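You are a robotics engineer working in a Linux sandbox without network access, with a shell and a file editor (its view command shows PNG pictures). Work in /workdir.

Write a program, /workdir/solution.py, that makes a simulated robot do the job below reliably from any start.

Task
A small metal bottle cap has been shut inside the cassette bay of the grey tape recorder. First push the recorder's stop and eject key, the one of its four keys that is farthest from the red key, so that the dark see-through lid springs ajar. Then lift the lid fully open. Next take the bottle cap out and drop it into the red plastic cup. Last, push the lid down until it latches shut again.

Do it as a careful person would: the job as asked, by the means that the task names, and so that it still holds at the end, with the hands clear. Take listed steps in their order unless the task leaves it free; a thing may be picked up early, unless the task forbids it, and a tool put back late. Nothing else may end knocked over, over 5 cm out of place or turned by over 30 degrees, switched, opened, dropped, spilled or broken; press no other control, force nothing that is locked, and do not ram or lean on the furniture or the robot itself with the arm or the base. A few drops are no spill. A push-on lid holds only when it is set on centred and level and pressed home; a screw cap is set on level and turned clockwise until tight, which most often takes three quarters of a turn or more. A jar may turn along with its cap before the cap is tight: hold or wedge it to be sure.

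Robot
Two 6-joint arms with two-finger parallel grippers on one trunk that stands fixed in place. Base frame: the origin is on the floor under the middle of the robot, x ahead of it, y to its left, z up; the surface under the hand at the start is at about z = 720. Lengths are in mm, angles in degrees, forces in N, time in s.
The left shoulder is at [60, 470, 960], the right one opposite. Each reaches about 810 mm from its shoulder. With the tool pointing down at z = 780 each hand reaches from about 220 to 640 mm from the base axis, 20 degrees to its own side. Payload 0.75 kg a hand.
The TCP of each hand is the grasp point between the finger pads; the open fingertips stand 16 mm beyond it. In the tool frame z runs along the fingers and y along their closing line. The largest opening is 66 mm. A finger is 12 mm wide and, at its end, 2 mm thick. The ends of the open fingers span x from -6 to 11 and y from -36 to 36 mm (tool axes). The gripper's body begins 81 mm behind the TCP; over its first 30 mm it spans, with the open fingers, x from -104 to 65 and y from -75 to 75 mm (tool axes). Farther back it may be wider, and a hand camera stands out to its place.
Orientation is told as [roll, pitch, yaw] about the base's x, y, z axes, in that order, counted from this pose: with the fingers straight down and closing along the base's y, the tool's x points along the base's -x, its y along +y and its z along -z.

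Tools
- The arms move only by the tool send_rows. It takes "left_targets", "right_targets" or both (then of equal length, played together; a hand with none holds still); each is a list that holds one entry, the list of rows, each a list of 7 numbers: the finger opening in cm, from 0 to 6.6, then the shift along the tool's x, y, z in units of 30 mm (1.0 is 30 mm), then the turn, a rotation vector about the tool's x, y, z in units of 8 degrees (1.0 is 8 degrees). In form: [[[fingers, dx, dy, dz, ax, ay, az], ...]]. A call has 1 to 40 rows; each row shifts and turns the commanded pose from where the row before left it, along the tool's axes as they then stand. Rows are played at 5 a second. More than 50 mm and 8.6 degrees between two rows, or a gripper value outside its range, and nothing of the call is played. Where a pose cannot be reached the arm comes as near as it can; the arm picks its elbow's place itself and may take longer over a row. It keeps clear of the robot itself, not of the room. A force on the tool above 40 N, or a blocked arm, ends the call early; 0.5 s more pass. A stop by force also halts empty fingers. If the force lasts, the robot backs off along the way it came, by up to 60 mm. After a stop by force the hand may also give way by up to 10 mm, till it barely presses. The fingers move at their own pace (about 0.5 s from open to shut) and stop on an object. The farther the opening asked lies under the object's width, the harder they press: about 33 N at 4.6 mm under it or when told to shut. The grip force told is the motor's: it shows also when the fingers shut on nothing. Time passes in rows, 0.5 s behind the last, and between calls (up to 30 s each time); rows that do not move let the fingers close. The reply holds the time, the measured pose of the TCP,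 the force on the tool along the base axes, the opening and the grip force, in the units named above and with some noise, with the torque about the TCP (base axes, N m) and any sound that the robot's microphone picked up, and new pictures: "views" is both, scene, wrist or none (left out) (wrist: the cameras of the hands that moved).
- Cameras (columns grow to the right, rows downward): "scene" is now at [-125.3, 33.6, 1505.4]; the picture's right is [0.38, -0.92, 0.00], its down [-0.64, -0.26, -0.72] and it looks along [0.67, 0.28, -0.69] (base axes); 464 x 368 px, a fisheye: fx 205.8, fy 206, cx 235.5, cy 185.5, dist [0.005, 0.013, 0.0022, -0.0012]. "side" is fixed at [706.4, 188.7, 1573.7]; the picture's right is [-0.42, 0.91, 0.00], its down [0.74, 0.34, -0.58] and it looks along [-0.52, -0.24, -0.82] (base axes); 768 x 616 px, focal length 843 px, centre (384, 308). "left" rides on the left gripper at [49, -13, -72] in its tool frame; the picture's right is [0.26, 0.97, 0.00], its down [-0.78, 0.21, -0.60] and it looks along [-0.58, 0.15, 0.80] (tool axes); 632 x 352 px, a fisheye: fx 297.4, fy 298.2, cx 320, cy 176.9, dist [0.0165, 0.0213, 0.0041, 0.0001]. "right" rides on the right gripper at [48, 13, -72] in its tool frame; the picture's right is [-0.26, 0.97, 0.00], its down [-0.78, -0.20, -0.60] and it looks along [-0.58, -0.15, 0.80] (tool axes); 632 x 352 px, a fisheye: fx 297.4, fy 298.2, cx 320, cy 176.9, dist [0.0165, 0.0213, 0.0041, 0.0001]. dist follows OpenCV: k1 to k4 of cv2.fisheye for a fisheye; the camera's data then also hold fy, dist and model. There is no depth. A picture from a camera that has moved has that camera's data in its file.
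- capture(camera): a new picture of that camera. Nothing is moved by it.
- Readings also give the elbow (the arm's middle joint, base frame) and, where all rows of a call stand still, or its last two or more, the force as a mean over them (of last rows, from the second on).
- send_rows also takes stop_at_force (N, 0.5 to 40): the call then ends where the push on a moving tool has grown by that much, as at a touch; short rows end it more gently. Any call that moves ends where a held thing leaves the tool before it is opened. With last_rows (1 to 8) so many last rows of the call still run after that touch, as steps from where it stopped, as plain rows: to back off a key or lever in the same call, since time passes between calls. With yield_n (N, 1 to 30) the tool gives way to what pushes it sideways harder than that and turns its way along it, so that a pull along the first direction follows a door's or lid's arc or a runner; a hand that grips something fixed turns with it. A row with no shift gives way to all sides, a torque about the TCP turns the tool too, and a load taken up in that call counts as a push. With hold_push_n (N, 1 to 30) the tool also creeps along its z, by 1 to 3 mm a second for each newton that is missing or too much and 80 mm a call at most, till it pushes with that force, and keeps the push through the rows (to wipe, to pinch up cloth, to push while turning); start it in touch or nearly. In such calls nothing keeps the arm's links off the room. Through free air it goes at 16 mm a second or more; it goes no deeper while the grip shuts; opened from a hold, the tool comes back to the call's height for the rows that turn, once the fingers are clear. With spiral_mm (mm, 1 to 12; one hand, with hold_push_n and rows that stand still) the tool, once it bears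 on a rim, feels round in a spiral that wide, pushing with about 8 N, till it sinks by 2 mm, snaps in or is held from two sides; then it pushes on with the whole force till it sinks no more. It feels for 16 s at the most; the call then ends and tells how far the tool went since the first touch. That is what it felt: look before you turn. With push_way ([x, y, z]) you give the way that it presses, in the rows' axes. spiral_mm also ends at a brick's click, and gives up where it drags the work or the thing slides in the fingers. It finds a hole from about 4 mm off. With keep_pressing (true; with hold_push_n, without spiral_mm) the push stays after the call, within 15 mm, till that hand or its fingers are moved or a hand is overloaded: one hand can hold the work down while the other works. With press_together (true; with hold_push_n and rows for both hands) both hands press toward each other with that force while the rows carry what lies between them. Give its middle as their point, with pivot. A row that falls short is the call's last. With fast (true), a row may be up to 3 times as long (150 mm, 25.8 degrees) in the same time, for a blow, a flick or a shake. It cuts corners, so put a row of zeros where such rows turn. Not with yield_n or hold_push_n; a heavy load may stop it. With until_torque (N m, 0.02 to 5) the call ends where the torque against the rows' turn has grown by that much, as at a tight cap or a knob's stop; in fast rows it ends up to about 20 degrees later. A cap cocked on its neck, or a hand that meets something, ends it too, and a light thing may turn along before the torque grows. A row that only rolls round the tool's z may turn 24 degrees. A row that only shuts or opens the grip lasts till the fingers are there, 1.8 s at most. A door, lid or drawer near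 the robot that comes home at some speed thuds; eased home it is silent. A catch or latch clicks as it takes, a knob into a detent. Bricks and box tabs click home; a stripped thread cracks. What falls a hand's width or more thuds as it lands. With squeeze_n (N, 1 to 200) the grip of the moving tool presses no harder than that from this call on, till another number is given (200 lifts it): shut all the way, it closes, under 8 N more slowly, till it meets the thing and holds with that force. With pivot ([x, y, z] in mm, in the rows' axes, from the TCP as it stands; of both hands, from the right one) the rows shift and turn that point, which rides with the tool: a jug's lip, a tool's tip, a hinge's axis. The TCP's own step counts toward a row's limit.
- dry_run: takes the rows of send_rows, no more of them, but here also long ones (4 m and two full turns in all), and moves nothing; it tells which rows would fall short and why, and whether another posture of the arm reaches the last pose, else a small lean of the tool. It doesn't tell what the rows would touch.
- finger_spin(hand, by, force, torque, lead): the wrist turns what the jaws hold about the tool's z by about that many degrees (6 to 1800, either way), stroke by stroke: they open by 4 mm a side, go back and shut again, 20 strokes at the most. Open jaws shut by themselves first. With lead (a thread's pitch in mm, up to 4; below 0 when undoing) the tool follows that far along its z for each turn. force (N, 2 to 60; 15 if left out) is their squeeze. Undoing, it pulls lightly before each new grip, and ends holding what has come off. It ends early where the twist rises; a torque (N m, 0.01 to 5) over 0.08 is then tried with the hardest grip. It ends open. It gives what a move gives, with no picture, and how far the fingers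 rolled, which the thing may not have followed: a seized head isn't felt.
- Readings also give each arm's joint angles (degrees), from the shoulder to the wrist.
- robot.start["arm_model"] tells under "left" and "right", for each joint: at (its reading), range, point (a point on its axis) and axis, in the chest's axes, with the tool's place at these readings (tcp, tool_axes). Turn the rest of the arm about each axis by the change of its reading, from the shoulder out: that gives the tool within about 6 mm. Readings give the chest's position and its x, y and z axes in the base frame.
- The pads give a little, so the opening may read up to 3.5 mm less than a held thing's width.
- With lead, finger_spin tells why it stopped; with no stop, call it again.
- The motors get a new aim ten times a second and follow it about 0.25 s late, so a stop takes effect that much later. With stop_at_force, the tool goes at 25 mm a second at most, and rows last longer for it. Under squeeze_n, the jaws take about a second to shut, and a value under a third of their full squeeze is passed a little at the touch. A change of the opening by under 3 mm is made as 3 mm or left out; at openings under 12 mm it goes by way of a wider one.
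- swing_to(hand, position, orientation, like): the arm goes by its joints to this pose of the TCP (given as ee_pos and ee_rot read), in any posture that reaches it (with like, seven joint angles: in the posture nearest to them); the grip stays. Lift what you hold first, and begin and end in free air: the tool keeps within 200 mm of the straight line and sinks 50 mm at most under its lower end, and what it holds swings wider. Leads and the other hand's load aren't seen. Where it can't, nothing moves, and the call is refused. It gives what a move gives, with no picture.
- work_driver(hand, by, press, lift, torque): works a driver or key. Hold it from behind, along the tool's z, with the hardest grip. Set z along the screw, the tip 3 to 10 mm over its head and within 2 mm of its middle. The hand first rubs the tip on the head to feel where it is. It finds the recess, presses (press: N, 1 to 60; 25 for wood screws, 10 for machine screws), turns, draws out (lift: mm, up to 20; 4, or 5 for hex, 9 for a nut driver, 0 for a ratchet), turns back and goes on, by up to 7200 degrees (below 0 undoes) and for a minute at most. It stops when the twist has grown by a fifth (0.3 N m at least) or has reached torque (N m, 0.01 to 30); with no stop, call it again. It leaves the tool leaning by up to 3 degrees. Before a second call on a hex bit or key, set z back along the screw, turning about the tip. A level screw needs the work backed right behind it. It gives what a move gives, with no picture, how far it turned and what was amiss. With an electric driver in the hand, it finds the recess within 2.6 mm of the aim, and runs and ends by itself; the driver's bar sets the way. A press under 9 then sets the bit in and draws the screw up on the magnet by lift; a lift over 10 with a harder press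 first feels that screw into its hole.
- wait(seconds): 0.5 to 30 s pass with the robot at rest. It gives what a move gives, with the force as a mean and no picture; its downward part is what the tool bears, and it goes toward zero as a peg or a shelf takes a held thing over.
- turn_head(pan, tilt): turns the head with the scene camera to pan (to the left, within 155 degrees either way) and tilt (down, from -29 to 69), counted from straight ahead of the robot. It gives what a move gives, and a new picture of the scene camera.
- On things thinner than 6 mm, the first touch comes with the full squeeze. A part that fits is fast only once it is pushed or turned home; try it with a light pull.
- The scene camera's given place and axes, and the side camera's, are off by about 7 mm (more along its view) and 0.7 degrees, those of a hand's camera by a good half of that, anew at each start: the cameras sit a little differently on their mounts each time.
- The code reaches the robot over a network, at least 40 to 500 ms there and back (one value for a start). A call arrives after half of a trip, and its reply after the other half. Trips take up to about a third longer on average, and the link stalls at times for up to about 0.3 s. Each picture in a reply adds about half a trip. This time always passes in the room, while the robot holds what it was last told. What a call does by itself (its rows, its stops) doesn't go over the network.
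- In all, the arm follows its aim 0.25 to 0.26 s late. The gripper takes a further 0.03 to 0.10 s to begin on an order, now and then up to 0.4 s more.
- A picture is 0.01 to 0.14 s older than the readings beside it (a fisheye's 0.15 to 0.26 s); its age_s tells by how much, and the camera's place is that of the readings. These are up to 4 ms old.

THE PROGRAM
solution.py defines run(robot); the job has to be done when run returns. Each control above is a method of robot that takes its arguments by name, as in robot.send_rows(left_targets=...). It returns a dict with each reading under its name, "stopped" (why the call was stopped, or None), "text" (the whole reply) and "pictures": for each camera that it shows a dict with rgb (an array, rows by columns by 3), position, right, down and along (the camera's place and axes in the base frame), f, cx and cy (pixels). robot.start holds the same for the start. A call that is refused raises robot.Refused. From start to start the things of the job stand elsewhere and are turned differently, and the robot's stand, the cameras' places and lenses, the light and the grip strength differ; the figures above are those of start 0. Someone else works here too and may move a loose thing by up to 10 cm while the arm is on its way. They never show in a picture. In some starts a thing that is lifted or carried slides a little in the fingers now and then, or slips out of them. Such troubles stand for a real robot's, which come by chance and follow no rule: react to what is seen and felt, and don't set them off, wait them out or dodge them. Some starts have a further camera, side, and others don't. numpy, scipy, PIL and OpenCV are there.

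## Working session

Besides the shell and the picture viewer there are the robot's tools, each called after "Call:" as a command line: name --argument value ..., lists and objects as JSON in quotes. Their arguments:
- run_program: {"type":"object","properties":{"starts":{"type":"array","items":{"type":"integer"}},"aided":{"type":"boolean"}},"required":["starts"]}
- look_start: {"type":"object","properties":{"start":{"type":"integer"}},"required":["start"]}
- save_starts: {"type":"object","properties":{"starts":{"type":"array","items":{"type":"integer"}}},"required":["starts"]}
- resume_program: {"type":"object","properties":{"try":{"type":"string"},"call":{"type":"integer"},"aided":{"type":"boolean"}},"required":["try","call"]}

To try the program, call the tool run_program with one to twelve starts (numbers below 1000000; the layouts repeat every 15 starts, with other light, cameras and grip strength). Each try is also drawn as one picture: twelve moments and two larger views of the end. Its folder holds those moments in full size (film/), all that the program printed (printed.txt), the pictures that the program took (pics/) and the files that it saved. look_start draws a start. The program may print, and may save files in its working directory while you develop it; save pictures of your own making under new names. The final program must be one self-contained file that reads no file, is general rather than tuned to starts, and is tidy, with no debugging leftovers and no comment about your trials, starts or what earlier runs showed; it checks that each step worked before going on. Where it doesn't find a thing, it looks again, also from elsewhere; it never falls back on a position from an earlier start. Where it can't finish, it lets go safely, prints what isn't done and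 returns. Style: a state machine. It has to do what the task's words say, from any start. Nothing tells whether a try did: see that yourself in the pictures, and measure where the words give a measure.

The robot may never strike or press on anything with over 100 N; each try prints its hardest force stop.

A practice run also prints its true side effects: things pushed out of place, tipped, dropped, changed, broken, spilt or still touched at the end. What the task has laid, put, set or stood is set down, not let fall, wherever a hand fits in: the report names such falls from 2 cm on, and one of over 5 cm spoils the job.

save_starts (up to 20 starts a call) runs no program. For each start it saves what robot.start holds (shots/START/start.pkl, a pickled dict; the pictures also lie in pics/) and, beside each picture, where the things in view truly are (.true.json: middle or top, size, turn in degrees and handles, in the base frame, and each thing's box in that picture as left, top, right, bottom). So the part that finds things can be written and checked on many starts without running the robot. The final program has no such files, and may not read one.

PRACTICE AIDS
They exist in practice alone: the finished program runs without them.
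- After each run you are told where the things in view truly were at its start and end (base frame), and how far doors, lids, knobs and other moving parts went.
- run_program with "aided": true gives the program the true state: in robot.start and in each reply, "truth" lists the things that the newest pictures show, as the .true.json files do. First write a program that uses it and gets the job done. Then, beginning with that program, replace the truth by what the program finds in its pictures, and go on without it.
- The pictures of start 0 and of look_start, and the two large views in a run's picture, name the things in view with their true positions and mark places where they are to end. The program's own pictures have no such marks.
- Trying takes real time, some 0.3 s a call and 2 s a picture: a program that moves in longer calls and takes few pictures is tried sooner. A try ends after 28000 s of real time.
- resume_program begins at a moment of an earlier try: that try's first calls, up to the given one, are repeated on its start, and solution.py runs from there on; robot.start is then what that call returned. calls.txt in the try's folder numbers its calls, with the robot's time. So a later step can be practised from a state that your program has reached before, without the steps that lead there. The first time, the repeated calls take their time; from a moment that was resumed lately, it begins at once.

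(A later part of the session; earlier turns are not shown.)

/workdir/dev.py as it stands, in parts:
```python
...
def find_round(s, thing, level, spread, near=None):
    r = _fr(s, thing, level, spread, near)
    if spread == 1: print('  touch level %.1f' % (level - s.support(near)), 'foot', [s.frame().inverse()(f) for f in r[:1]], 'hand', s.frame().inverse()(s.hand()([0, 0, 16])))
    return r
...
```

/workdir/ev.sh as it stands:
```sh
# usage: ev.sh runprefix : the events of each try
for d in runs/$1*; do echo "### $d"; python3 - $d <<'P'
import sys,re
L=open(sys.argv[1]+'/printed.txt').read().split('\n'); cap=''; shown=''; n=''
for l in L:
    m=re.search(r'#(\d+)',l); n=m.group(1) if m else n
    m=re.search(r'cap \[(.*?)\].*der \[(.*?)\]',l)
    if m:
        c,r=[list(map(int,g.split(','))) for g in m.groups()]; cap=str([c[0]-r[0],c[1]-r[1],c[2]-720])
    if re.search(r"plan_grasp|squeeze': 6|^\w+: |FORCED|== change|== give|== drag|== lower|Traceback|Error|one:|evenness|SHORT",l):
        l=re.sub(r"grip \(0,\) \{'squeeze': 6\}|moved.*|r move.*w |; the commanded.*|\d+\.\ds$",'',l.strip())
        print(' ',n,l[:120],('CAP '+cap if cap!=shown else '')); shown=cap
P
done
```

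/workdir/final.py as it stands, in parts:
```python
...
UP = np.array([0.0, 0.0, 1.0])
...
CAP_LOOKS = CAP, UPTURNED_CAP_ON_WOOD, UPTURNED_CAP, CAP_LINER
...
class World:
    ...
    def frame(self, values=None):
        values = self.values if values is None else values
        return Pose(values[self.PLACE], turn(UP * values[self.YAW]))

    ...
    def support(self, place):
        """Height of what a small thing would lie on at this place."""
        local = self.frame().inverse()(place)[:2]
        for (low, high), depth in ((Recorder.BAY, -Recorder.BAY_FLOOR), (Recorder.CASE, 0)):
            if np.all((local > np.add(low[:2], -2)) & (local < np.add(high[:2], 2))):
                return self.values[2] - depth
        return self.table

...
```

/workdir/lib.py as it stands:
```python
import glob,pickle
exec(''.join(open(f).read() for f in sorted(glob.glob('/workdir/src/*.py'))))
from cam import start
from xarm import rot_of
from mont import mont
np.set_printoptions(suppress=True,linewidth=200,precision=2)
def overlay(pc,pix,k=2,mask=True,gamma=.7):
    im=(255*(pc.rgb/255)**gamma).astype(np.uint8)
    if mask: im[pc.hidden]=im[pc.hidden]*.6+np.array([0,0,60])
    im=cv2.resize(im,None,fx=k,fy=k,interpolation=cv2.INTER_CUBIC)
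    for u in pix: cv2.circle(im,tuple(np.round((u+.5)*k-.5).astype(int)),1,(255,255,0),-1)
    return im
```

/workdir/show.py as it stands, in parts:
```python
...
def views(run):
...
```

Call:
run_program --starts '[5,8,12,9]' --aided true

```text
start 5: the program ran to its end; ended at 462 s after 185 calls; force stops 0; side effects: none; picture: runs/021_start5/film.png
truly, at the start (base frame, mm): tape stop and eject button middle [582.0, -79.0, 777.0], slid to -0.0 (shut 0.0, open 4.0); cassette lid middle [516.0, -130.0, 775.0], turned to -0.0 degrees (shut 0.0, open 100.0); plastic cup middle [348.0, 132.0, 770.0], turned 79.0 degrees; lid middle [370.0, 220.0, 930.0], turned 90.0 degrees; recorder plug middle [360.0, -10.0, 754.0], turned 90.0 degrees; water bottle middle [370.0, 220.0, 826.0], turned 90.0 degrees; recorder cord middle [476.0, 3.0, 733.0]; tape recorder middle [490.0, -130.0, 746.0], turned 90.0 degrees; tape rewind button middle [582.0, -113.0, 777.0], slid to -0.0 (shut 0.0, open 4.0); tape play button middle [582.0, -147.0, 777.0], slid to -0.0 (shut 0.0, open 4.0); tape record button middle [582.0, -181.0, 777.0], slid to -0.0 (shut 0.0, open 4.0); record cleaning mat middle [650.0, 135.0, 721.0], turned 90.0 degrees; headphones middle [516.0, -385.0, 758.0], turned -90.0 degrees
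truly, at the end (base frame, mm): tape stop and eject button middle [581.0, -80.0, 777.0], slid to -0.0 (shut 0.0, open 4.0); cassette lid middle [515.0, -130.0, 775.0], turned to -0.0 degrees (shut 0.0, open 100.0); plastic cup middle [348.0, 132.0, 770.0], turned 79.0 degrees; lid middle [370.0, 220.0, 930.0], turned 90.0 degrees; tape rewind button middle [581.0, -114.0, 777.0], slid to -0.0 (shut 0.0, open 4.0); tape play button middle [581.0, -148.0, 777.0], slid to -0.0 (shut 0.0, open 4.0); tape record button middle [581.0, -182.0, 777.0], slid to -0.0 (shut 0.0, open 4.0); tape recorder middle [489.0, -130.0, 746.0], turned 90.0 degrees; recorder plug middle [360.0, -10.0, 754.0], turned 90.0 degrees; recorder cord middle [475.0, 2.0, 733.0]; water bottle middle [370.0, 220.0, 826.0], turned 90.0 degrees; headphones middle [516.0, -385.0, 758.0], turned -90.0 degrees; cassette middle [740.0, -110.0, 725.0], turned 81.0 degrees; cassette middle [715.0, -250.0, 725.0], turned 107.0 degrees; record cleaning mat middle [650.0, 135.0, 721.0], turned 90.0 degrees; sponge middle [730.0, -400.0, 736.0]
truly, parts that move: tape stop and eject button slides from 0 (shut) to 4 (open) mm: -0 at the start, -0 to 3.9 on the way, -0 at the end; cassette lid turns from 0 (shut) to 100 (open) degrees: -0 at the start, -0 to 100 on the way, -0 at the end; tape rewind button slides from 0 (shut) to 4 (open) mm: -0 at the start, -0 to -0 on the way, -0 at the end; tape play button slides from 0 (shut) to 4 (open) mm: -0 at the start, -0 to -0 on the way, -0 at the end; tape record button slides from 0 (shut) to 4 (open) mm: -0 at the start, -0 to -0 on the way, -0 at the end
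ove [ 374.6 -128.5 1025.3] err [-2.   0.1  0.5] w 65.9   
  #170 look  LID 15.0 cup [348, 132, 770] der [489, -130, 746]
     fit True [ 493.6 -128.5  769.3   -0.3   13.5   -0.5   -1.3    2.7   -0.2    2.5    0.3] n 502 q 0.60
  #171 t424 r move [ 424.  -136.8  972.7] err [-0.7  0.2 -1.2] w 65.9   
  #172 look  LID 15.0 cup [348, 132, 770] der [489, -130, 746]
     fit True [ 493.9 -128.3  769.6   -0.3   12.6   -0.5   -1.4    1.6    0.1    2.3   -0.2] n 378 q 0.61
== find_cap
  plan_view [349.2 128.1 717.6] (350, 130) lean 35 turned -163 eye [-15.2 -31.5 350. ] 0.3s
  #173 t432 r move [340.3 104.1 983.6] err [ 0.6  0.  -2.3] w 65.9   
  #174 look  LID 15.0 cap [350, 137, 727] cup [348, 132, 770] der [489, -130, 746]
     fit True [ 493.9 -128.1  769.6   -0.6   12.7   -0.1   -4.5    3.2   -0.1    0.2    0.4] n 184 q 0.66
  caps
  plan_view [350.8 137.2 717.6] (250, 55) lean 40 turned -164 eye [  0.   0. 250.] 0.3s
  #175 t436 r move [359.7 154.3 882.9] err [ 0.1  1.2 -1.7] w 65.9   
  #176 look  LID 15.0 cap [350, 137, 727] cup [348, 132, 770] der [489, -130, 746]
     fit False [ 493.9 -128.1  769.6   -0.6   12.7   -0.1   -4.5    3.2   -0.1    0.2    0.4] n 0 q 0.00
  cup evenness -0.00 [345.7 132.8 717.6]
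== close_lid
  #177 t441 r move [ 423.9 -133.   972.4] err [-0.3 -1.8  1. ] w 65.9   
  #178 look  LID 15.0 cup [348, 132, 770] der [489, -130, 746]
     fit True [ 493.9 -128.   769.6   -0.3   12.3   -0.9   -2.1    1.4    0.5    2.1    0. ] n 381 q 0.60
  #179 t448 r move [ 530.5 -126.   829.5] err [ 0.9 -1.5 -0.5] w 0.6   
  #180 t453 r move [ 536.2 -126.1  803.7] err [0.8 0.2 0.4] w 0.6   
  #181 t455 r move [ 540.  -126.1  790. ] err [0.2 1.6 3.1] w 0.4 click  
  #182 t457 r move [ 540.  -126.1  846. ] err [ 0.4  0.1 -0.3] w 0.6   
  #183 t459 r move [ 482.  -125.8  914. ] err [-1.2  0.7  1.2] w 65.9   
  #184 look  LID -0.0 cup [348, 132, 770] der [489, -130, 746]
     fit True [ 493.9 -127.9  769.6   -0.2   -1.1   -1.    -2.7   -1.4    0.3    1.9    0.2] n 319 q 0.67
== finish
  #185 t462 r move [ 480.8 -125.1  979. ] err [-0.7  0.7 -0.4] w 65.9   
Done: the cap is in the cup and the lid is latched.









































change_hands find_recorder find_cup press_key open_lid find_cap plan_pick take_cap back_off find_recorder find_cap plan_pick take_cap back_off find_recorder find_cap plan_pick take_cap back_off find_recorder find_cap plan_pick lower_lid find_cap plan_pick take_cap back_off find_recorder find_cap close_lid finish

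start 8: the program ran to its end; ended at 651 s after 259 calls; force stops 0; side effects: none; picture: runs/021_start8/film.png
truly, at the start (base frame, mm): tape stop and eject button middle [532.0, -79.0, 777.0], slid to -0.0 (shut 0.0, open 4.0); cassette lid middle [466.0, -130.0, 775.0], turned to -0.0 degrees (shut 0.0, open 100.0); plastic cup middle [331.0, 91.0, 770.0], turned -102.0 degrees; lid middle [320.0, 220.0, 930.0], turned 90.0 degrees; water bottle middle [320.0, 220.0, 826.0], turned 90.0 degrees; recorder plug middle [310.0, -10.0, 754.0], turned 90.0 degrees; recorder cord middle [426.0, 3.0, 733.0]; tape recorder middle [440.0, -130.0, 746.0], turned 90.0 degrees; tape rewind button middle [532.0, -113.0, 777.0], slid to -0.0 (shut 0.0, open 4.0); tape play button middle [532.0, -147.0, 777.0], slid to -0.0 (shut 0.0, open 4.0); tape record button middle [532.0, -181.0, 777.0], slid to -0.0 (shut 0.0, open 4.0); record cleaning mat middle [600.0, 135.0, 721.0], turned 90.0 degrees; headphones middle [466.0, -385.0, 758.0], turned -90.0 degrees
truly, at the end (base frame, mm): tape stop and eject button middle [532.0, -78.0, 777.0], slid to -0.0 (shut 0.0, open 4.0); cassette lid middle [467.0, -129.0, 775.0], turned to -0.0 degrees (shut 0.0, open 100.0); bottle cap middle [336.0, 108.0, 736.0], turned 129.0 degrees; plastic cup middle [322.0, 99.0, 770.0], turned -97.0 degrees; lid middle [320.0, 220.0, 930.0], turned 90.0 degrees; tape play button middle [532.0, -146.0, 777.0], slid to -0.0 (shut 0.0, open 4.0); tape rewind button middle [532.0, -112.0, 777.0], slid to -0.0 (shut 0.0, open 4.0); tape record button middle [532.0, -180.0, 777.0], slid to -0.0 (shut 0.0, open 4.0); tape recorder middle [440.0, -129.0, 746.0], turned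 90.0 degrees; recorder plug middle [310.0, -10.0, 754.0], turned 90.0 degrees; recorder cord middle [425.0, 3.0, 732.0]; water bottle middle [320.0, 220.0, 826.0], turned 90.0 degrees; headphones middle [466.0, -385.0, 758.0], turned -90.0 degrees; cassette middle [690.0, -110.0, 725.0], turned 81.0 degrees; cassette middle [665.0, -250.0, 725.0], turned 107.0 degrees; record cleaning mat middle [600.0, 135.0, 721.0], turned 90.0 degrees
truly, parts that move: tape stop and eject button slides from 0 (shut) to 4 (open) mm: -0 at the start, -0 to 2.7 on the way, -0 at the end; cassette lid turns from 0 (shut) to 100 (open) degrees: -0 at the start, -0 to 98.9 on the way, -0 at the end; tape rewind button slides from 0 (shut) to 4 (open) mm: -0 at the start, -0 to -0 on the way, -0 at the end; tape play button slides from 0 (shut) to 4 (open) mm: -0 at the start, -0 to -0 on the way, -0 at the end; tape record button slides from 0 (shut) to 4 (open) mm: -0 at the start, -0 to -0 on the way, -0 at the end
.4s
  #241 t608 l move [292.2  85.8 895. ] err [-0.6 -1.  -0.4] w 65.9   
  #242 look  LID 98.9 cap [336, 108, 736] cup [322, 99, 770] der [440, -129, 746]
     fit True [ 445.5 -122.8  771.4    0.    98.9    2.3   -5.4    0.9   -0.7   -4.8   -7. ] n 68 q 0.80
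  cup evenness 0.36 [327.6 103.4 719.4]
== change_hands
  #243 t616 l move [ 327.7  335.4 1105.1] err [2.  0.7 0.7] w 65.9   
  #245 grip (66,) {} w 65.9 F 0.1 moved [0.4 0.8 0. ] 
  #246 look  LID 98.9 cap [336, 108, 736] cup [322, 99, 770] der [440, -129, 746]
== find_recorder
  #247 t621 r move [ 380. -130. 1026.] err [0.  0.1 2.4] w 65.9   
  #248 look  LID 98.9 cap [336, 108, 736] cup [322, 99, 770] der [440, -129, 746]
     fit True [ 443.1 -124.8  772.9   -1.1   98.8   -2.1    2.5   -0.9   -2.7   -1.6    2.5] n 487 q 0.63
  #249 t626 r move [ 375.  -135.9  979.8] err [ 0.1 -1.2  1.4] w 65.9   
  #250 look  LID 98.9 cap [336, 108, 736] cup [322, 99, 770] der [440, -129, 746]
     fit True [ 443.1 -125.1  772.9   -1.    99.    -2.2    3.4   -0.6   -2.9   -1.6    2.7] n 475 q 0.63
== close_lid
  #251 t629 r move [ 375.1 -137.2  979.5] err [0.1 0.5 0.6] w 65.9   
  #252 look  LID 98.9 cap [336, 108, 736] cup [322, 99, 770] der [440, -129, 746]
     fit True [ 443.  -125.1  772.8   -1.   100.2   -2.     3.3   -0.5   -2.9   -1.5    2.6] n 457 q 0.64
  #253 t636 r move [ 370.3 -127.1  846.1] err [-1.5  1.6 -3.2] w 6.2   
  #254 t641 r move [ 486.4 -129.1  808.8] err [-2.1 -1.6 -1.6] w 0.0   
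  #255 t643 r move [ 490.2 -129.2  795.1] err [-1.5 -2.2 -0.5] w 0.0 click  
  #256 t645 r move [ 490.2 -129.2  851.1] err [ 0.1 -3.  -0. ] w 0.0   
  #257 t648 r move [ 432.2 -128.2  919.1] err [-0.1 -0.   0.8] w 65.9   
  #258 look  LID -0.0 cap [336, 108, 736] cup [322, 99, 770] der [440, -129, 746]
     fit True [ 443.1 -125.1  772.8   -1.    -1.3   -2.4    3.3   -0.    -3.3   -1.6    3.3] n 321 q 0.67
== finish
  #259 t651 r move [ 432.1 -128.2  980.8] err [-1.5 -0.5 -0. ] w 65.9   
Done: the cap is in the cup and the lid is latched.









































change_hands find_recorder find_cup press_key open_lid find_cap plan_pick take_cap back_off find_recorder find_cap plan_pick change_hands find_cap plan_pick take_cap back_off find_cap plan_pick take_cap back_off find_cap plan_pick drag_cap back_off find_cap plan_pick take_cap back_off find_cap plan_pick drag_cap find_cap plan_pick take_cap back_off find_cap plan_pick take_cap drop_cap check_cup change_hands find_recorder close_lid finish

start 12: the program ran to its end; ended at 674 s after 251 calls; force stops 1, the hardest at 40 N; side effects: none; picture: runs/021_start12/film.png
truly, at the start (base frame, mm): tape stop and eject button middle [582.0, -129.0, 777.0], slid to -0.0 (shut 0.0, open 4.0); cassette lid middle [516.0, -180.0, 775.0], turned to -0.0 degrees (shut 0.0, open 100.0); plastic cup middle [421.0, 73.0, 770.0], turned -133.0 degrees; lid middle [370.0, 170.0, 930.0], turned 90.0 degrees; water bottle middle [370.0, 170.0, 826.0], turned 90.0 degrees; recorder plug middle [360.0, -60.0, 754.0], turned 90.0 degrees; recorder cord middle [476.0, -48.0, 733.0]; headphones middle [516.0, -435.0, 758.0], turned -90.0 degrees; tape recorder middle [490.0, -180.0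, 746.0], turned 90.0 degrees; tape rewind button middle [582.0, -163.0, 777.0], slid to -0.0 (shut 0.0, open 4.0); tape record button middle [582.0, -231.0, 777.0], slid to -0.0 (shut 0.0, open 4.0); flight case plug middle [360.0, -550.0, 754.0], turned 90.0 degrees; tape play button middle [582.0, -197.0, 777.0], slid to -0.0 (shut 0.0, open 4.0); record cleaning mat middle [650.0, 85.0, 721.0], turned 90.0 degrees
truly, at the end (base frame, mm): tape stop and eject button middle [582.0, -129.0, 777.0], slid to -0.0 (shut 0.0, open 4.0); cassette lid middle [516.0, -180.0, 775.0], turned to -0.0 degrees (shut 0.0, open 100.0); plastic cup middle [421.0, 73.0, 770.0], turned -133.0 degrees; tape rewind button middle [582.0, -163.0, 777.0], slid to -0.0 (shut 0.0, open 4.0); tape play button middle [582.0, -197.0, 777.0], slid to -0.0 (shut 0.0, open 4.0); tape record button middle [582.0, -231.0, 777.0], slid to -0.0 (shut 0.0, open 4.0); tape recorder middle [490.0, -180.0, 746.0], turned 90.0 degrees; lid middle [370.0, 170.0, 930.0], turned 90.0 degrees; recorder plug middle [360.0, -60.0, 754.0], turned 90.0 degrees; recorder cord middle [476.0, -48.0, 732.0]; headphones middle [516.0, -435.0, 758.0], turned -90.0 degrees; water bottle middle [370.0, 170.0, 826.0], turned 90.0 degrees; cassette middle [740.0, -160.0, 725.0], turned 81.0 degrees; cassette middle [715.0, -300.0, 725.0], turned 107.0 degrees; record cleaning mat middle [650.0, 85.0, 721.0], turned 90.0 degrees; sponge middle [730.0, -450.0, 736.0]
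truly, parts that move: tape stop and eject button slides from 0 (shut) to 4 (open) mm: -0 at the start, -0 to 3.9 on the way, -0 at the end; cassette lid turns from 0 (shut) to 100 (open) degrees: -0 at the start, -0 to 100 on the way, -0 at the end; tape rewind button slides from 0 (shut) to 4 (open) mm: -0 at the start, -0 to -0 on the way, -0 at the end; tape record button slides from 0 (shut) to 4 (open) mm: -0 at the start, -0 to -0 on the way, -0 at the end; tape play button slides from 0 (shut) to 4 (open) mm: -0 at the start, -0 to -0 on the way, -0 at the end
[490, -180, 746]
     fit True [ 492.2 -170.8  770.5    1.1   14.8   -1.6    2.     1.5   -2.6    0.7    3. ] n 527 q 0.62
  #237 t632 r move [ 424.  -184.1  975.1] err [1.4 0.6 2.4] w 65.9   
  #238 look  LID 15.8 cup [421, 73, 770] der [490, -180, 746]
     fit True [ 492.3 -171.3  770.7    0.9   13.    -1.8    2.9    0.6   -2.2    0.8    2.7] n 384 q 0.60
== find_cap
  plan_view [416.2  73.1 718.7] (350, 130) lean 30 turned -162 eye [  0.   0. 350.] 0.4s
  #239 t640 r move [416.3  61.4 981.8] err [ 0.2 -0.6 -1. ] w 65.9   
  #240 look  LID 15.8 cap [422, 76, 727] cup [421, 73, 770] der [490, -180, 746]
     fit True [ 492.3 -171.   770.7    1.2   13.2   -0.9    3.     3.1   -2.6   -0.4    3.4] n 178 q 0.72
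  caps
  plan_view [419.   79.6 718.7] (250, 55) lean 30 turned -162 eye [  0.   0. 250.] 0.4s
  #241 t645 r move [418.3  67.8 879.3] err [-1.2  1.1 -2.6] w 65.9   
  #242 look  LID 15.8 cap [422, 76, 727] cup [421, 73, 770] der [490, -180, 746]
     fit True [ 492.4 -170.8  770.7    1.5   13.2    0.2    3.5    2.8   -2.1   -0.2    3.8] n 65 q 0.69
  cup evenness -0.22 [417.   81.2 718.7]
== close_lid
  #243 t651 r move [ 422.4 -186.2  973.9] err [-1.  -0.9  1.6] w 65.9   
  #244 look  LID 15.8 cup [421, 73, 770] der [490, -180, 746]
     fit True [ 492.5 -170.6  770.7    1.8   13.7   -1.3    2.3    0.4   -2.2    0.9    3.9] n 379 q 0.59
  #245 t658 r move [ 528.3 -171.8  832.9] err [ 0.1 -1.  -0.1] w 0.3   
  #246 t664 r move [ 535.3 -171.6  805.7] err [-0.3 -0.5 -0.2] w 0.3   
  #247 t666 r move [ 539.1 -171.5  792. ] err [-0.3 -0.6  2.2] w 0.3 click  
  #248 t668 r move [ 539.1 -171.5  848. ] err [-1.  -0.   0.3] w 0.3   
  #249 t671 r move [ 481.1 -173.3  916. ] err [ 0.7 -0.3  1.3] w 65.9   
  #250 look  LID -0.0 cup [421, 73, 770] der [490, -180, 746]
     fit True [ 492.5 -170.7  770.7    1.7   -0.9   -1.5    3.8   -1.2   -2.4    0.8    3.7] n 336 q 0.65
== finish
  #251 t674 r move [ 481.8 -173.6  979.9] err [-1.4 -0.1 -2.2] w 65.9   
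Done: the cap is in the cup and the lid is latched.









































change_hands find_recorder find_cup press_key open_lid open_lid find_cap plan_pick take_cap back_off find_recorder find_cap plan_pick take_cap back_off find_recorder find_cap plan_pick lower_lid find_cap plan_pick take_cap back_off find_recorder find_cap plan_pick take_cap back_off find_recorder find_cap plan_pick take_cap back_off find_recorder find_cap plan_pick take_cap back_off find_recorder find_cap close_lid finish

start 9: the program ran to its end; ended at 295 s after 118 calls; force stops 0; side effects: crown cap is still touched; picture: runs/021_start9/film.png
truly, at the start (base frame, mm): tape stop and eject button middle [532.0, -79.0, 777.0], slid to -0.0 (shut 0.0, open 4.0); cassette lid middle [466.0, -130.0, 775.0], turned to -0.0 degrees (shut 0.0, open 100.0); plastic cup middle [358.0, 113.0, 770.0], turned -39.0 degrees; lid middle [320.0, 220.0, 930.0], turned 90.0 degrees; water bottle middle [320.0, 220.0, 826.0], turned 90.0 degrees; recorder plug middle [310.0, -10.0, 754.0], turned 90.0 degrees; recorder cord middle [426.0, 3.0, 733.0]; tape recorder middle [440.0, -130.0, 746.0], turned 90.0 degrees; tape record button middle [532.0, -181.0, 777.0], slid to -0.0 (shut 0.0, open 4.0); tape play button middle [532.0, -147.0, 777.0], slid to -0.0 (shut 0.0, open 4.0); tape rewind button middle [532.0, -113.0, 777.0], slid to -0.0 (shut 0.0, open 4.0); headphones middle [466.0, -385.0, 758.0], turned -90.0 degrees
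truly, at the end (base frame, mm): tape stop and eject button middle [529.0, -78.0, 777.0], slid to -0.0 (shut 0.0, open 4.0); cassette lid middle [408.0, -129.0, 820.0], turned to 100.0 degrees (shut 0.0, open 100.0); bottle cap middle [389.0, 57.0, 802.0], turned 130.0 degrees; plastic cup middle [358.0, 113.0, 770.0], turned -39.0 degrees; recorder cord middle [424.0, 3.0, 733.0]; recorder plug middle [310.0, -10.0, 754.0], turned 90.0 degrees; water bottle middle [320.0, 220.0, 826.0], turned 90.0 degrees; tape recorder middle [437.0, -129.0, 746.0], turned 90.0 degrees; lid middle [320.0, 220.0, 930.0], turned 90.0 degrees; tape rewind button middle [529.0, -112.0, 777.0], slid to -0.0 (shut 0.0, open 4.0); record cleaning mat middle [600.0, 135.0, 721.0], turned 90.0 degrees; tape play button middle [529.0, -146.0, 777.0], slid to -0.0 (shut 0.0, open 4.0); tape record button middle [529.0, -180.0, 777.0], slid to -0.0 (shut 0.0, open 4.0); cassette middle [690.0, -110.0, 725.0], turned 81.0 degrees; headphones middle [466.0, -385.0, 758.0], turned -90.0 degrees; flight case plug middle [310.0, -500.0, 754.0], turned 90.0 degrees
truly, parts that move: tape stop and eject button slides from 0 (shut) to 4 (open) mm: -0 at the start, -0 to 3.5 on the way, -0 at the end; cassette lid turns from 0 (shut) to 100 (open) degrees: -0 at the start, -0 to 100 on the way, 100 at the end; tape record button slides from 0 (shut) to 4 (open) mm: -0 at the start, -0 to -0 on the way, -0 at the end; tape play button slides from 0 (shut) to 4 (open) mm: -0 at the start, -0 to -0 on the way, -0 at the end; tape rewind button slides from 0 (shut) to 4 (open) mm: -0 at the start, -0 to -0 on the way, -0 at the end
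id 100 (10, 115, 3.2) 4.0s
== take_cap
  #104 t276 l move [383.4  67.4 883.8] err [ 0.4 -0.  -1.2] w 42.0   
  #105 t277 l move [392.7  55.7 810.4] err [-1.1 -1.1  1.1] w 42.0   
  #106 t279 l move [392.7  55.7 775.4] err [-0.5  0.4 -1.1] w 42.0   
  #107 look  LID 100.0 cap [389, 54, 723] cup [358, 113, 770] der [437, -129, 746]
     fit False [ 442.8 -132.5  771.1    0.   100.3    1.4   -6.2    5.3   -3.     1.8    3.8] n 0 q 0.00
  #108 t282 l move [389.8  60.  759.2] err [ 0.5 -0.3 -0.2] w 42.0   
  #109 look  LID 100.0 cap [389, 54, 723] cup [358, 113, 770] der [437, -129, 746]
     fit False [ 442.8 -132.5  771.1    0.   100.3    1.4   -6.2    5.3   -3.     1.8    3.8] n 0 q 0.00
  #110 t284 l move [390.3  60.5 746.3] err [ 0.1 -0.7  0.5] w 42.0   
  #111 look  LID 100.0 cap [389, 54, 723] cup [358, 113, 770] der [437, -129, 746]
     fit False [ 442.8 -132.5  771.1    0.   100.3    1.4   -6.2    5.3   -3.     1.8    3.8] n 0 q 0.00
  #112 t286 l move [390.1  60.7 739. ] err [ 1.3  0.4 -0.4] w 42.0   
  #113 look  LID 100.0 cap [389, 54, 723] cup [358, 113, 770] der [437, -129, 746]
     fit False [ 442.8 -132.5  771.1    0.   100.3    1.4   -6.2    5.3   -3.     1.8    3.8] n 0 q 0.00
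  #114 t288 l move [390.5  61.2 731.5] err [1.2 0.4 5.7] w 42.2   
  #115 look  LID 100.0 cap [389, 54, 723] cup [358, 113, 770] der [437, -129, 746]
  touch level 5.8 foot [array([-50.1, 187.3, -48.2])] hand [-50.7 190.4 -44.3]
  #116 grip (0,) {'squeeze': 6} w 29.0 F 5.2 moved [-3.3 -3.8 -0.3] 
  #117 t293 l move [390.5  61.2 753. ] err [-0.1  2.5  1.8] w 29.0   
  #118 t295 l move [390.5  61.2 813. ] err [0.4 1.1 1.8] w 29.0   
  plan_release [354.2 108.5 719.4] [317.7 215.2 719.3] None 0.2s
Traceback (most recent call last):
  File "solution.py", line 1536, in run
    try: _run(Spy(robot))
         ~~~~^^^^^^^^^^^^
  File "solution.py", line 1486, in run
    Job(robot).run()
    ~~~~~~~~~~~~~~^^
  File "solution.py", line 1476, in run
    state = state()
  File "solution.py", line 1581, in drop_cap
    path = plan_route(world, plan_release(world).shifted(UP * 55)); k = int(rng.uniform(0.1, 0.95) * len(path))
                             ^^^^^^^^^^^^^^^^^^^^^^^^^^^
AttributeError: 'NoneType' object has no attribute 'shifted'










































change_hands find_recorder find_cup press_key open_lid find_cap plan_pick take_cap back_off find_recorder find_cap plan_pick change_hands find_cap plan_pick take_cap back_off find_cap plan_pick take_cap
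```

```bash
cd /workdir && sed -i "s/print('\\\\n' \* 40)/print(' ' * 2500)/" dev.py; grep -n "2500" dev.py; sh ev.sh 021
```

```text
54:        print(' ' * 2500); print(' '.join(STATES))
### runs/021_start12
   == change_hands 
  12 cup evenness 0.67 [418.7  81.  718.6] 
  14 cup evenness 0.74 [419.2  82.6 718.6] 
  57 plan_grasp r [ 18.2  -1.8 -18. ] lid 100 (30, 130, 0.8)  CAP [18, 0, 37]
  70 #70  w 29.1 F 5.4  
  74 FORCED DROP at [ -7.5 119.  145.2] 5/14 
  74 drop_cap: the cap has left the fingers 
  83 plan_grasp r [ 22.5  21.4 -18. ] lid 100 (15, 155, 6.0)  CAP [24, 21, 43]
  100 #100  w 29.4 F 6.3  
  104 FORCED DROP at [-35.5 196.2 157.4] 8/14 
  104 drop_cap: the cap has left the fingers 
  115 plan_grasp r [-25.2 141.3 -52. ] lid 101 (15, 40, 0.4)  CAP [-26, 141, 9]
  115 plan_grasp r [-25.2 141.3 -52. ] lid 20 (35, 20, 3.2)  
  115 == lower_lid 
  126 plan_grasp r [-26.  141.6 -52. ] lid 15 (25, 30, 4.0)  
  137 #137 t388 the measured one SHORT 
  137 take_cap: a move was stopped 
  148 cup evenness 0.71 [420.4  77.9 718.8] CAP [-25, 141, 8]
  150 cup evenness 0.74 [419.   79.6 718.8] 
  154 plan_grasp r [-22.7 140.2 -52. ] lid 14 (35, 20, 4.0)  
  173 #173  w 0.0 F 0.0  CAP [-20, 137, 3]
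  174 take_cap: the fingers missed the cap 
  185 plan_grasp r [-20.1 136.7 -52. ] lid 15 (10, 10, 2.1)  
  198 #198  w 0.0 F 10.8  
  199 take_cap: the fingers missed the cap 
  210 plan_grasp r [  2.4 134.7 -52. ] lid 15 (20, 55, 0.7)  CAP [2, 135, 3]
  227 #227  w 29.8 F 7.4  
  231 FORCED DROP at [-73.4 254.1 138.3] 12/14 
  231 drop_cap: the cap has left the fingers 
  242 cup evenness -0.22 [417.   81.2 718.7] CAP [-68, 256, 7]
  251 Done: the cap is in the cup and the lid is latched. 
### runs/021_start5
   == change_hands 
  12 cup evenness 0.74 [348.6 136.1 717.6] 
  14 cup evenness 0.78 [350.8 137.2 717.6] 
  43 plan_grasp r [ 17.5   0.5 -18. ] lid 101 (30, 130, 1.4)  CAP [18, 0, 37]
  56 #56  w 29.3 F 6.6  
  60 FORCED DROP at [-12.   23.  154.8] 2/16 
  60 drop_cap: the cap has left the fingers 
  69 plan_grasp r [ 10.2  -0.1 -18. ] lid 101 (40, 125, 0.1)  CAP [12, -2, 37]
  92 #92  w 0.0 F 18.9  CAP [12, -1, 37]
  93 take_cap: the fingers missed the cap 
  102 plan_grasp r [ 22.1  -7.5 -18. ] lid 100 (35, 120, -0.3)  CAP [23, -7, 37]
  118 #118  w 30.0 F 5.9  
  122 FORCED DROP at [-93.6 174.3 151. ] 9/16 
  122 drop_cap: the cap has left the fingers 
  136 plan_grasp r [-45.7 103.9 -52. ] lid 100 None  CAP [-44, 104, 3]
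  136 plan_grasp r [-45.7 103.9 -52. ] lid 20 (5, 95, 1.5)  
  136 == lower_lid 
  147 plan_grasp r [-45.4 104.  -52. ] lid 13 (5, 95, 1.8)  
  161 #161  w 30.0 F 5.8  
  165 FORCED DROP at [-143.   252.1  133.3] 21/23 
  165 drop_cap: the cap has left the fingers 
  176 cup evenness -0.00 [345.7 132.8 717.6] CAP [-139, 267, 7]
  185 Done: the cap is in the cup and the lid is latched. 
### runs/021_start8
   == change_hands 
  16 cup evenness 0.80 [328.5  94.3 720. ] 
  18 cup evenness 0.80 [327.3  93.6 720. ] 
  47 plan_grasp r [ 17.4  -0.3 -18. ] lid 100 (25, 135, 1.0)  CAP [18, 0, 37]
  61 #61  w 29.0 F 7.3  
  65 FORCED DROP at [-111.6  216.9  160.7] 10/13 
  65 drop_cap: the cap has left the fingers 
  79 == change_hands CAP [-66, 161, 3]
  89 plan_grasp l [-65.2 163.2 -52. ] lid 99 (10, 165, -0.3)  
  89 plan_grasp l [-65.2 163.2 -52. ] lid 20 (10, 165, -0.3)  
  103 #103  w 29.7 F 4.6  
  107 FORCED DROP at [-86.4 183.8 129.7] 2/13 
  107 drop_cap: the cap has left the fingers 
  114 plan_grasp l [-76.7 170.7 -52. ] lid 99 (10, 135, -0.9)  CAP [-76, 171, 3]
  114 plan_grasp l [-76.7 170.7 -52. ] lid 20 (10, 135, -0.9)  
  119 take_cap: something is in the way of the fingers 
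  126 plan_grasp l [-76.8 170.6 -52. ] lid 99 (10, 135, -0.9)  
  126 plan_grasp l [-76.8 170.6 -52. ] lid 20 (10, 135, -0.9)  
  126 plan_grasp drag (Grasp(lean=40, yaw=-150, room=np.float64(1.361019064957702)), 6, array([18,  0,  0]))  
  126 == drag_cap 
  134 drag_cap: out of reach 
  141 cup evenness 0.67 [320.4 108.1 719.4] 
  143 cup evenness 0.64 [322.5 104.7 719.4] 
  145 plan_grasp l [-76.6 169.4 -52. ] lid 99 (10, 155, -0.9)  
  145 plan_grasp l [-76.6 169.4 -52. ] lid 20 (10, 155, -0.9)  
  152 take_cap: something is in the way of the fingers 
  159 cup evenness 0.62 [326.1 102.9 719.4] 
  161 cup evenness 0.67 [326.5 103.2 719.4] 
  163 plan_grasp l [-76.7 170.1 -52. ] lid 99 (10, 100, -0.9)  
  163 plan_grasp l [-76.7 170.1 -52. ] lid 20 (10, 100, -0.9)  
  163 plan_grasp drag (Grasp(lean=20, yaw=175, room=np.float64(3.4507200011315966)), 6, array([18, 18,  0]))  
  163 == drag_cap 
  180 cup evenness 0.59 [324.5 104.4 719.4] CAP [-59, 184, 3]
  182 cup evenness 0.63 [324.8 104.9 719.4] 
  188 plan_grasp l [-60.3 184.3 -52. ] lid 99 (15, 165, 4.0)  
  206 #206  w 29.5 F 4.0  
  210 FORCED DROP at [-77.4 198.  127.5] 1/14 
  210 drop_cap: the cap has left the fingers 
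  217 plan_grasp l [-65.5 188.7 -52. ] lid 99 (20, 170, 4.3)  CAP [-64, 190, 3]
  231 #231  w 29.7 F 5.5  
  242 cup evenness 0.36 [327.6 103.4 719.4] CAP [-104, 237, 16]
  242 == change_hands 
  259 Done: the cap is in the cup and the lid is latched. 
### runs/021_start9
   == change_hands 
  12 cup evenness 0.76 [357.4 108.5 719.3] 
  14 cup evenness 0.75 [354.2 108.5 719.4] 
  43 plan_grasp r [ 17.5  -0.6 -18. ] lid 101 (30, 130, 1.1)  CAP [18, 0, 37]
  57 #57  w 29.4 F 3.9  
  61 FORCED DROP at [-81.1 237.7 160.6] 11/14 
  61 drop_cap: the cap has left the fingers 
  72 == change_hands CAP [-43, 184, 3]
  82 plan_grasp l [-43.9 185.2 -52. ] lid 100 (10, 120, 3.5)  
  95 #95  w 29.8 F 3.6  
  96 #96 t250 l move [394.3  61.2 753.6] err [-0.8  1.6 -0.4] w 0.0  stopped in row 4 (left hand): the held thing left the to 
  96 take_cap: the cap has left the fingers 
  103 plan_grasp l [-48.5 182.2 -52. ] lid 100 (10, 115, 3.2)  CAP [-48, 183, 3]
  116 #116  w 29.0 F 5.2  
  118 Traceback (most recent call last): 
  118 AttributeError: 'NoneType' object has no attribute 'shifted' 
```

```bash
cd /workdir && grep -n "#12[6-9]\|#13[0-9]" runs/021_start12/printed.txt | cut -c1-220; grep -o "#[0-9]* look.*cup \[[0-9, ]*\]" runs/021_start8/printed.txt | sed 's/look.*cup//' | awk '{k=$2$3; if(k!=p) print; p=k}'; python3 show.py 021_start12 126,130,132,134,136,173 1 2
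```

```text
204:  #126 look  LID 16.3 cap [464, -39, 729] cup [421, 73, 770] der [490, -180, 746]
210:  #127 t371 r move [457.8 -38.6 890.8] err [-0.5 -1.4 -3.4] w 43.5   
211:  #128 t373 r move [457.8 -38.6 817.3] err [0.2 0.8 1.9] w 43.5   
212:  #129 t375 r move [457.8 -38.6 782.3] err [0.2 0.5 0.3] w 43.5   
213:  #130 look  LID 16.3 cap [464, -39, 729] cup [421, 73, 770] der [490, -180, 746]
215:  #131 t377 r move [460.  -38.1 772.4] err [ 1.  -0.6 -0.8] w 43.5   
216:  #132 look  LID 16.3 cap [464, -39, 729] cup [421, 73, 770] der [490, -180, 746]
218:  #133 t380 r move [455.  -38.4 771.8] err [ 0.8 -1.2 -1.4] w 43.5   
219:  #134 look  LID 16.3 cap [464, -39, 729] cup [421, 73, 770] der [490, -180, 746]
221:  #135 t383 r move [453.2 -39.6 766. ] err [-1.2  1.1  0.2] w 43.5   
222:  #136 look  LID 16.3 cap [464, -39, 729] cup [421, 73, 770] der [490, -180, 746]
224:  #137 t388 r move [481.8 -28.8 727.8] err [-5.4  4.3 14. ] w 43.5  stopped in row 18 (right hand): the force on the tool passed its limit at 40 N (the readings are from after the stop); the commanded pose is now the
227:  #138 grip (42.0,) {} w 43.5 F 0.1 moved [ 0.  -0.1  0. ] 
228:  #139 t394 r move [476.4 -24.6 980.8] err [-1.7 -4.1  6.3] w 43.5   
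#4  [331, 91, 770]
#130  [327, 94, 770]
#139  [322, 99, 770]
```

View /workdir/v/a.png

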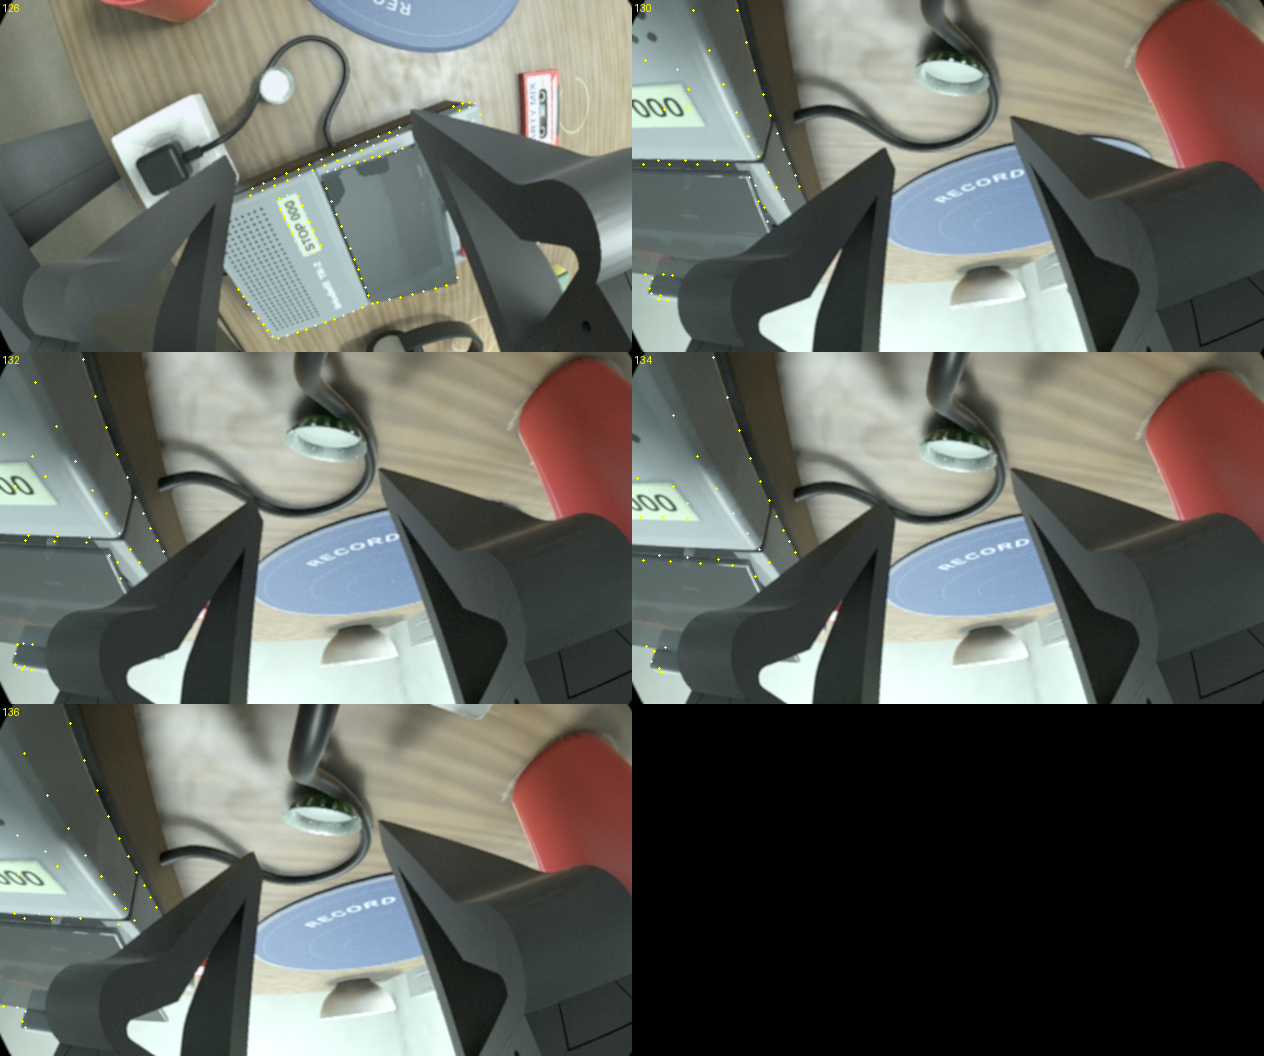

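```bash
cd /workdir && cat > t41.py <<'E'
from show import *
import sys
run=sys.argv[1]; sel=[int(x) for x in sys.argv[2].split(',')]; cap=None
for e,W in views(run):
    if e['n'] not in sel: continue
    if 'fit' in e and e['fit']['ok']: W.values=e['fit']['values']
    tr={t['name']:t for t in e['r']['truth']}
    true=W.frame()(np.array(tr['bottle cap']['centre'])-tr['tape recorder']['centre']-UP*29)
    if cap is None: cap=true.copy(); cap[2]=W.support(cap)
    h=np.zeros(11); h[[2,7]]=1,-1; sp=1.5+np.sqrt(h@W.covariance@h)
    print(e['n'],'true',true,'tilt',tr['bottle cap'].get('tilt'),'spread %.1f'%sp,'support',W.support(cap))
    for k,look in enumerate(CAP_LOOKS): print('   ',k,*[f-true for f in W.find_round(look,W.support(cap),sp,near=cap)[:5]])
E
python3 t41.py 021_start12 130,132,134,136; python3 t41.py 021_start12 158,160,162,164,166
```

```text
130 true [464.75 -28.76 725.32] tilt 155 spread 6.3 support 719.3151201025514
    0
    1
    2 [2.2  1.11 3.13]
    3
132 true [464.75 -28.76 725.32] tilt 155 spread 6.5 support 719.3151201025514
    0
    1 [ 8.2   2.61 -9.4 ]
    2 [16.37  9.47 -8.34]
    3 [19.93  8.85 -8.56] [19.62  3.04 -7.75]
134 true [464.75 -28.76 725.32] tilt 155 spread 6.6 support 719.3151201025514
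    0
    1
    2 [10.54  5.21 -4.31]
    3
136 true [464.75 -28.76 725.32] tilt 155 spread 6.8 support 719.3151201025514
    0
    1 [-13.24   0.76   6.98]
    2 [ 22.03  10.   -12.26] [ 19.11   8.14 -11.81]
    3
158 true [466.09 -34.09 723.8 ] tilt 156 spread 6.2 support 718.803654467041
    0
    1
    2 [23.95  4.18 -7.67]
    3 [  5.61 -23.41  -3.94]
160 true [466.09 -34.09 723.8 ] tilt 156 spread 3.4 support 718.803654467041
    0
    1
    2 [29.13  4.45 -6.43]
    3
162 true [466.09 -34.09 723.8 ] tilt 157 spread 3.8 support 718.803654467041
    0
    1 [-2.77 -3.7  10.41] [-2.53 -3.61  9.83] [-1.79 -3.62  8.18]
    2 [31.02  1.21 -2.87] [14.6  -3.65  4.6 ]
    3
164 true [466.09 -34.09 723.8 ] tilt 157 spread 4.1 support 718.803654467041
    0
    1 [ 7.49 -0.87  4.61] [ 5.91 -0.94  2.57] [ 3.86 -1.06  7.6 ] [ 1.88 -1.28  9.28]
    2 [25.08 -0.15 -0.51] [19.25 -1.73  3.75] [26.71  0.44 -0.69]
    3
166 true [468.09 -34.06 723.8 ] tilt 158 spread 4.4 support 718.803654467041
    0
    1 [-13.92  -9.27  -9.24]
    2 [ 39.01   5.4  -10.05] [ -6.6   -7.8  -17.59] [28.7   2.55 -3.48] [-11.41  -8.91 -12.25] [ 47.64   5.35 -12.75]
    3
```

```bash
cd /workdir && awk '/#126 look/{f=1} f' runs/021_start8/printed.txt | head -34 | grep -v "fit " | cut -c1-200; python3 show.py 021_start8 114,118,126,130,132,134 1 2
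```

```text
  #126 look  LID 98.9 cap [364, 42, 723] cup [331, 91, 770] der [440, -129, 746]
  caps [-76.8 170.6 -52. ]
== plan_pick
  plan_grasp l [-76.8 170.6 -52. ] lid 99 (10, 135, -0.9) 3.2s
  plan_grasp l [-76.8 170.6 -52. ] lid 20 (10, 135, -0.9) 3.2s
  plan_grasp drag (Grasp(lean=40, yaw=-150, room=np.float64(1.361019064957702)), 6, array([18,  0,  0])) 78.5s
== drag_cap
  #127 t362 l move [374.7  57.9 886.4] err [ 1.1  1.2 -2. ] w 0.0   
  #128 t363 l move [374.7  57.9 811.7] err [-0.8 -0.2 -0.5] w 0.0   
  #129 t365 l move [374.7  57.9 776.7] err [-1.6  0.4 -1. ] w 0.0   
  #130 look  LID 98.9 cap [364, 42, 723] cup [327, 94, 770] der [440, -129, 746]
  #131 t367 l move [372.   48.5 771.5] err [-1.5  0.8 -1.1] w 0.0   
  #132 look  LID 98.9 cap [364, 42, 723] cup [327, 94, 770] der [440, -129, 746]
  #133 t370 l move [372.9  48.2 759.7] err [ 0.1 -0.8 -0.9] w 0.0   
  #134 look  LID 98.9 cap [364, 42, 723] cup [327, 94, 770] der [440, -129, 746]
drag_cap: out of reach
== back_off
  #135 grip (30,) {} w 30.0 F 0.0 moved [ 1.1 -0.8 -0.5] 
  #136 t377 l move [365.3  58.8 990.7] err [0.3 0.9 1.4] w 30.0   
== find_cap
  plan_view [352.6 -26.4 719.4] (350, 130) lean 20 turned -158 eye [  0.   0. 350.] 0.4s
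  #138 t383 l move [ 330.2  -25.6 1001.3] err [ 0.5  2.5 -0.9] w 65.9   
  #139 look  LID 98.9 cap [364, 42, 723] cup [322, 99, 770] der [440, -129, 746]
  caps
  plan_view [327.3  93.6 719.4] (250, 55) lean 15 turned -157 eye [  0.   0. 250.] 0.4s
  #140 t388 l move [300.8  94.  895. ] err [-0.3 -0.   0.4] w 65.9   
  #141 look  LID 98.9 cap [364, 42, 723] cup [322, 99, 770] der [440, -129, 746]
  cup evenness 0.67 [320.4 108.1 719.4]
```

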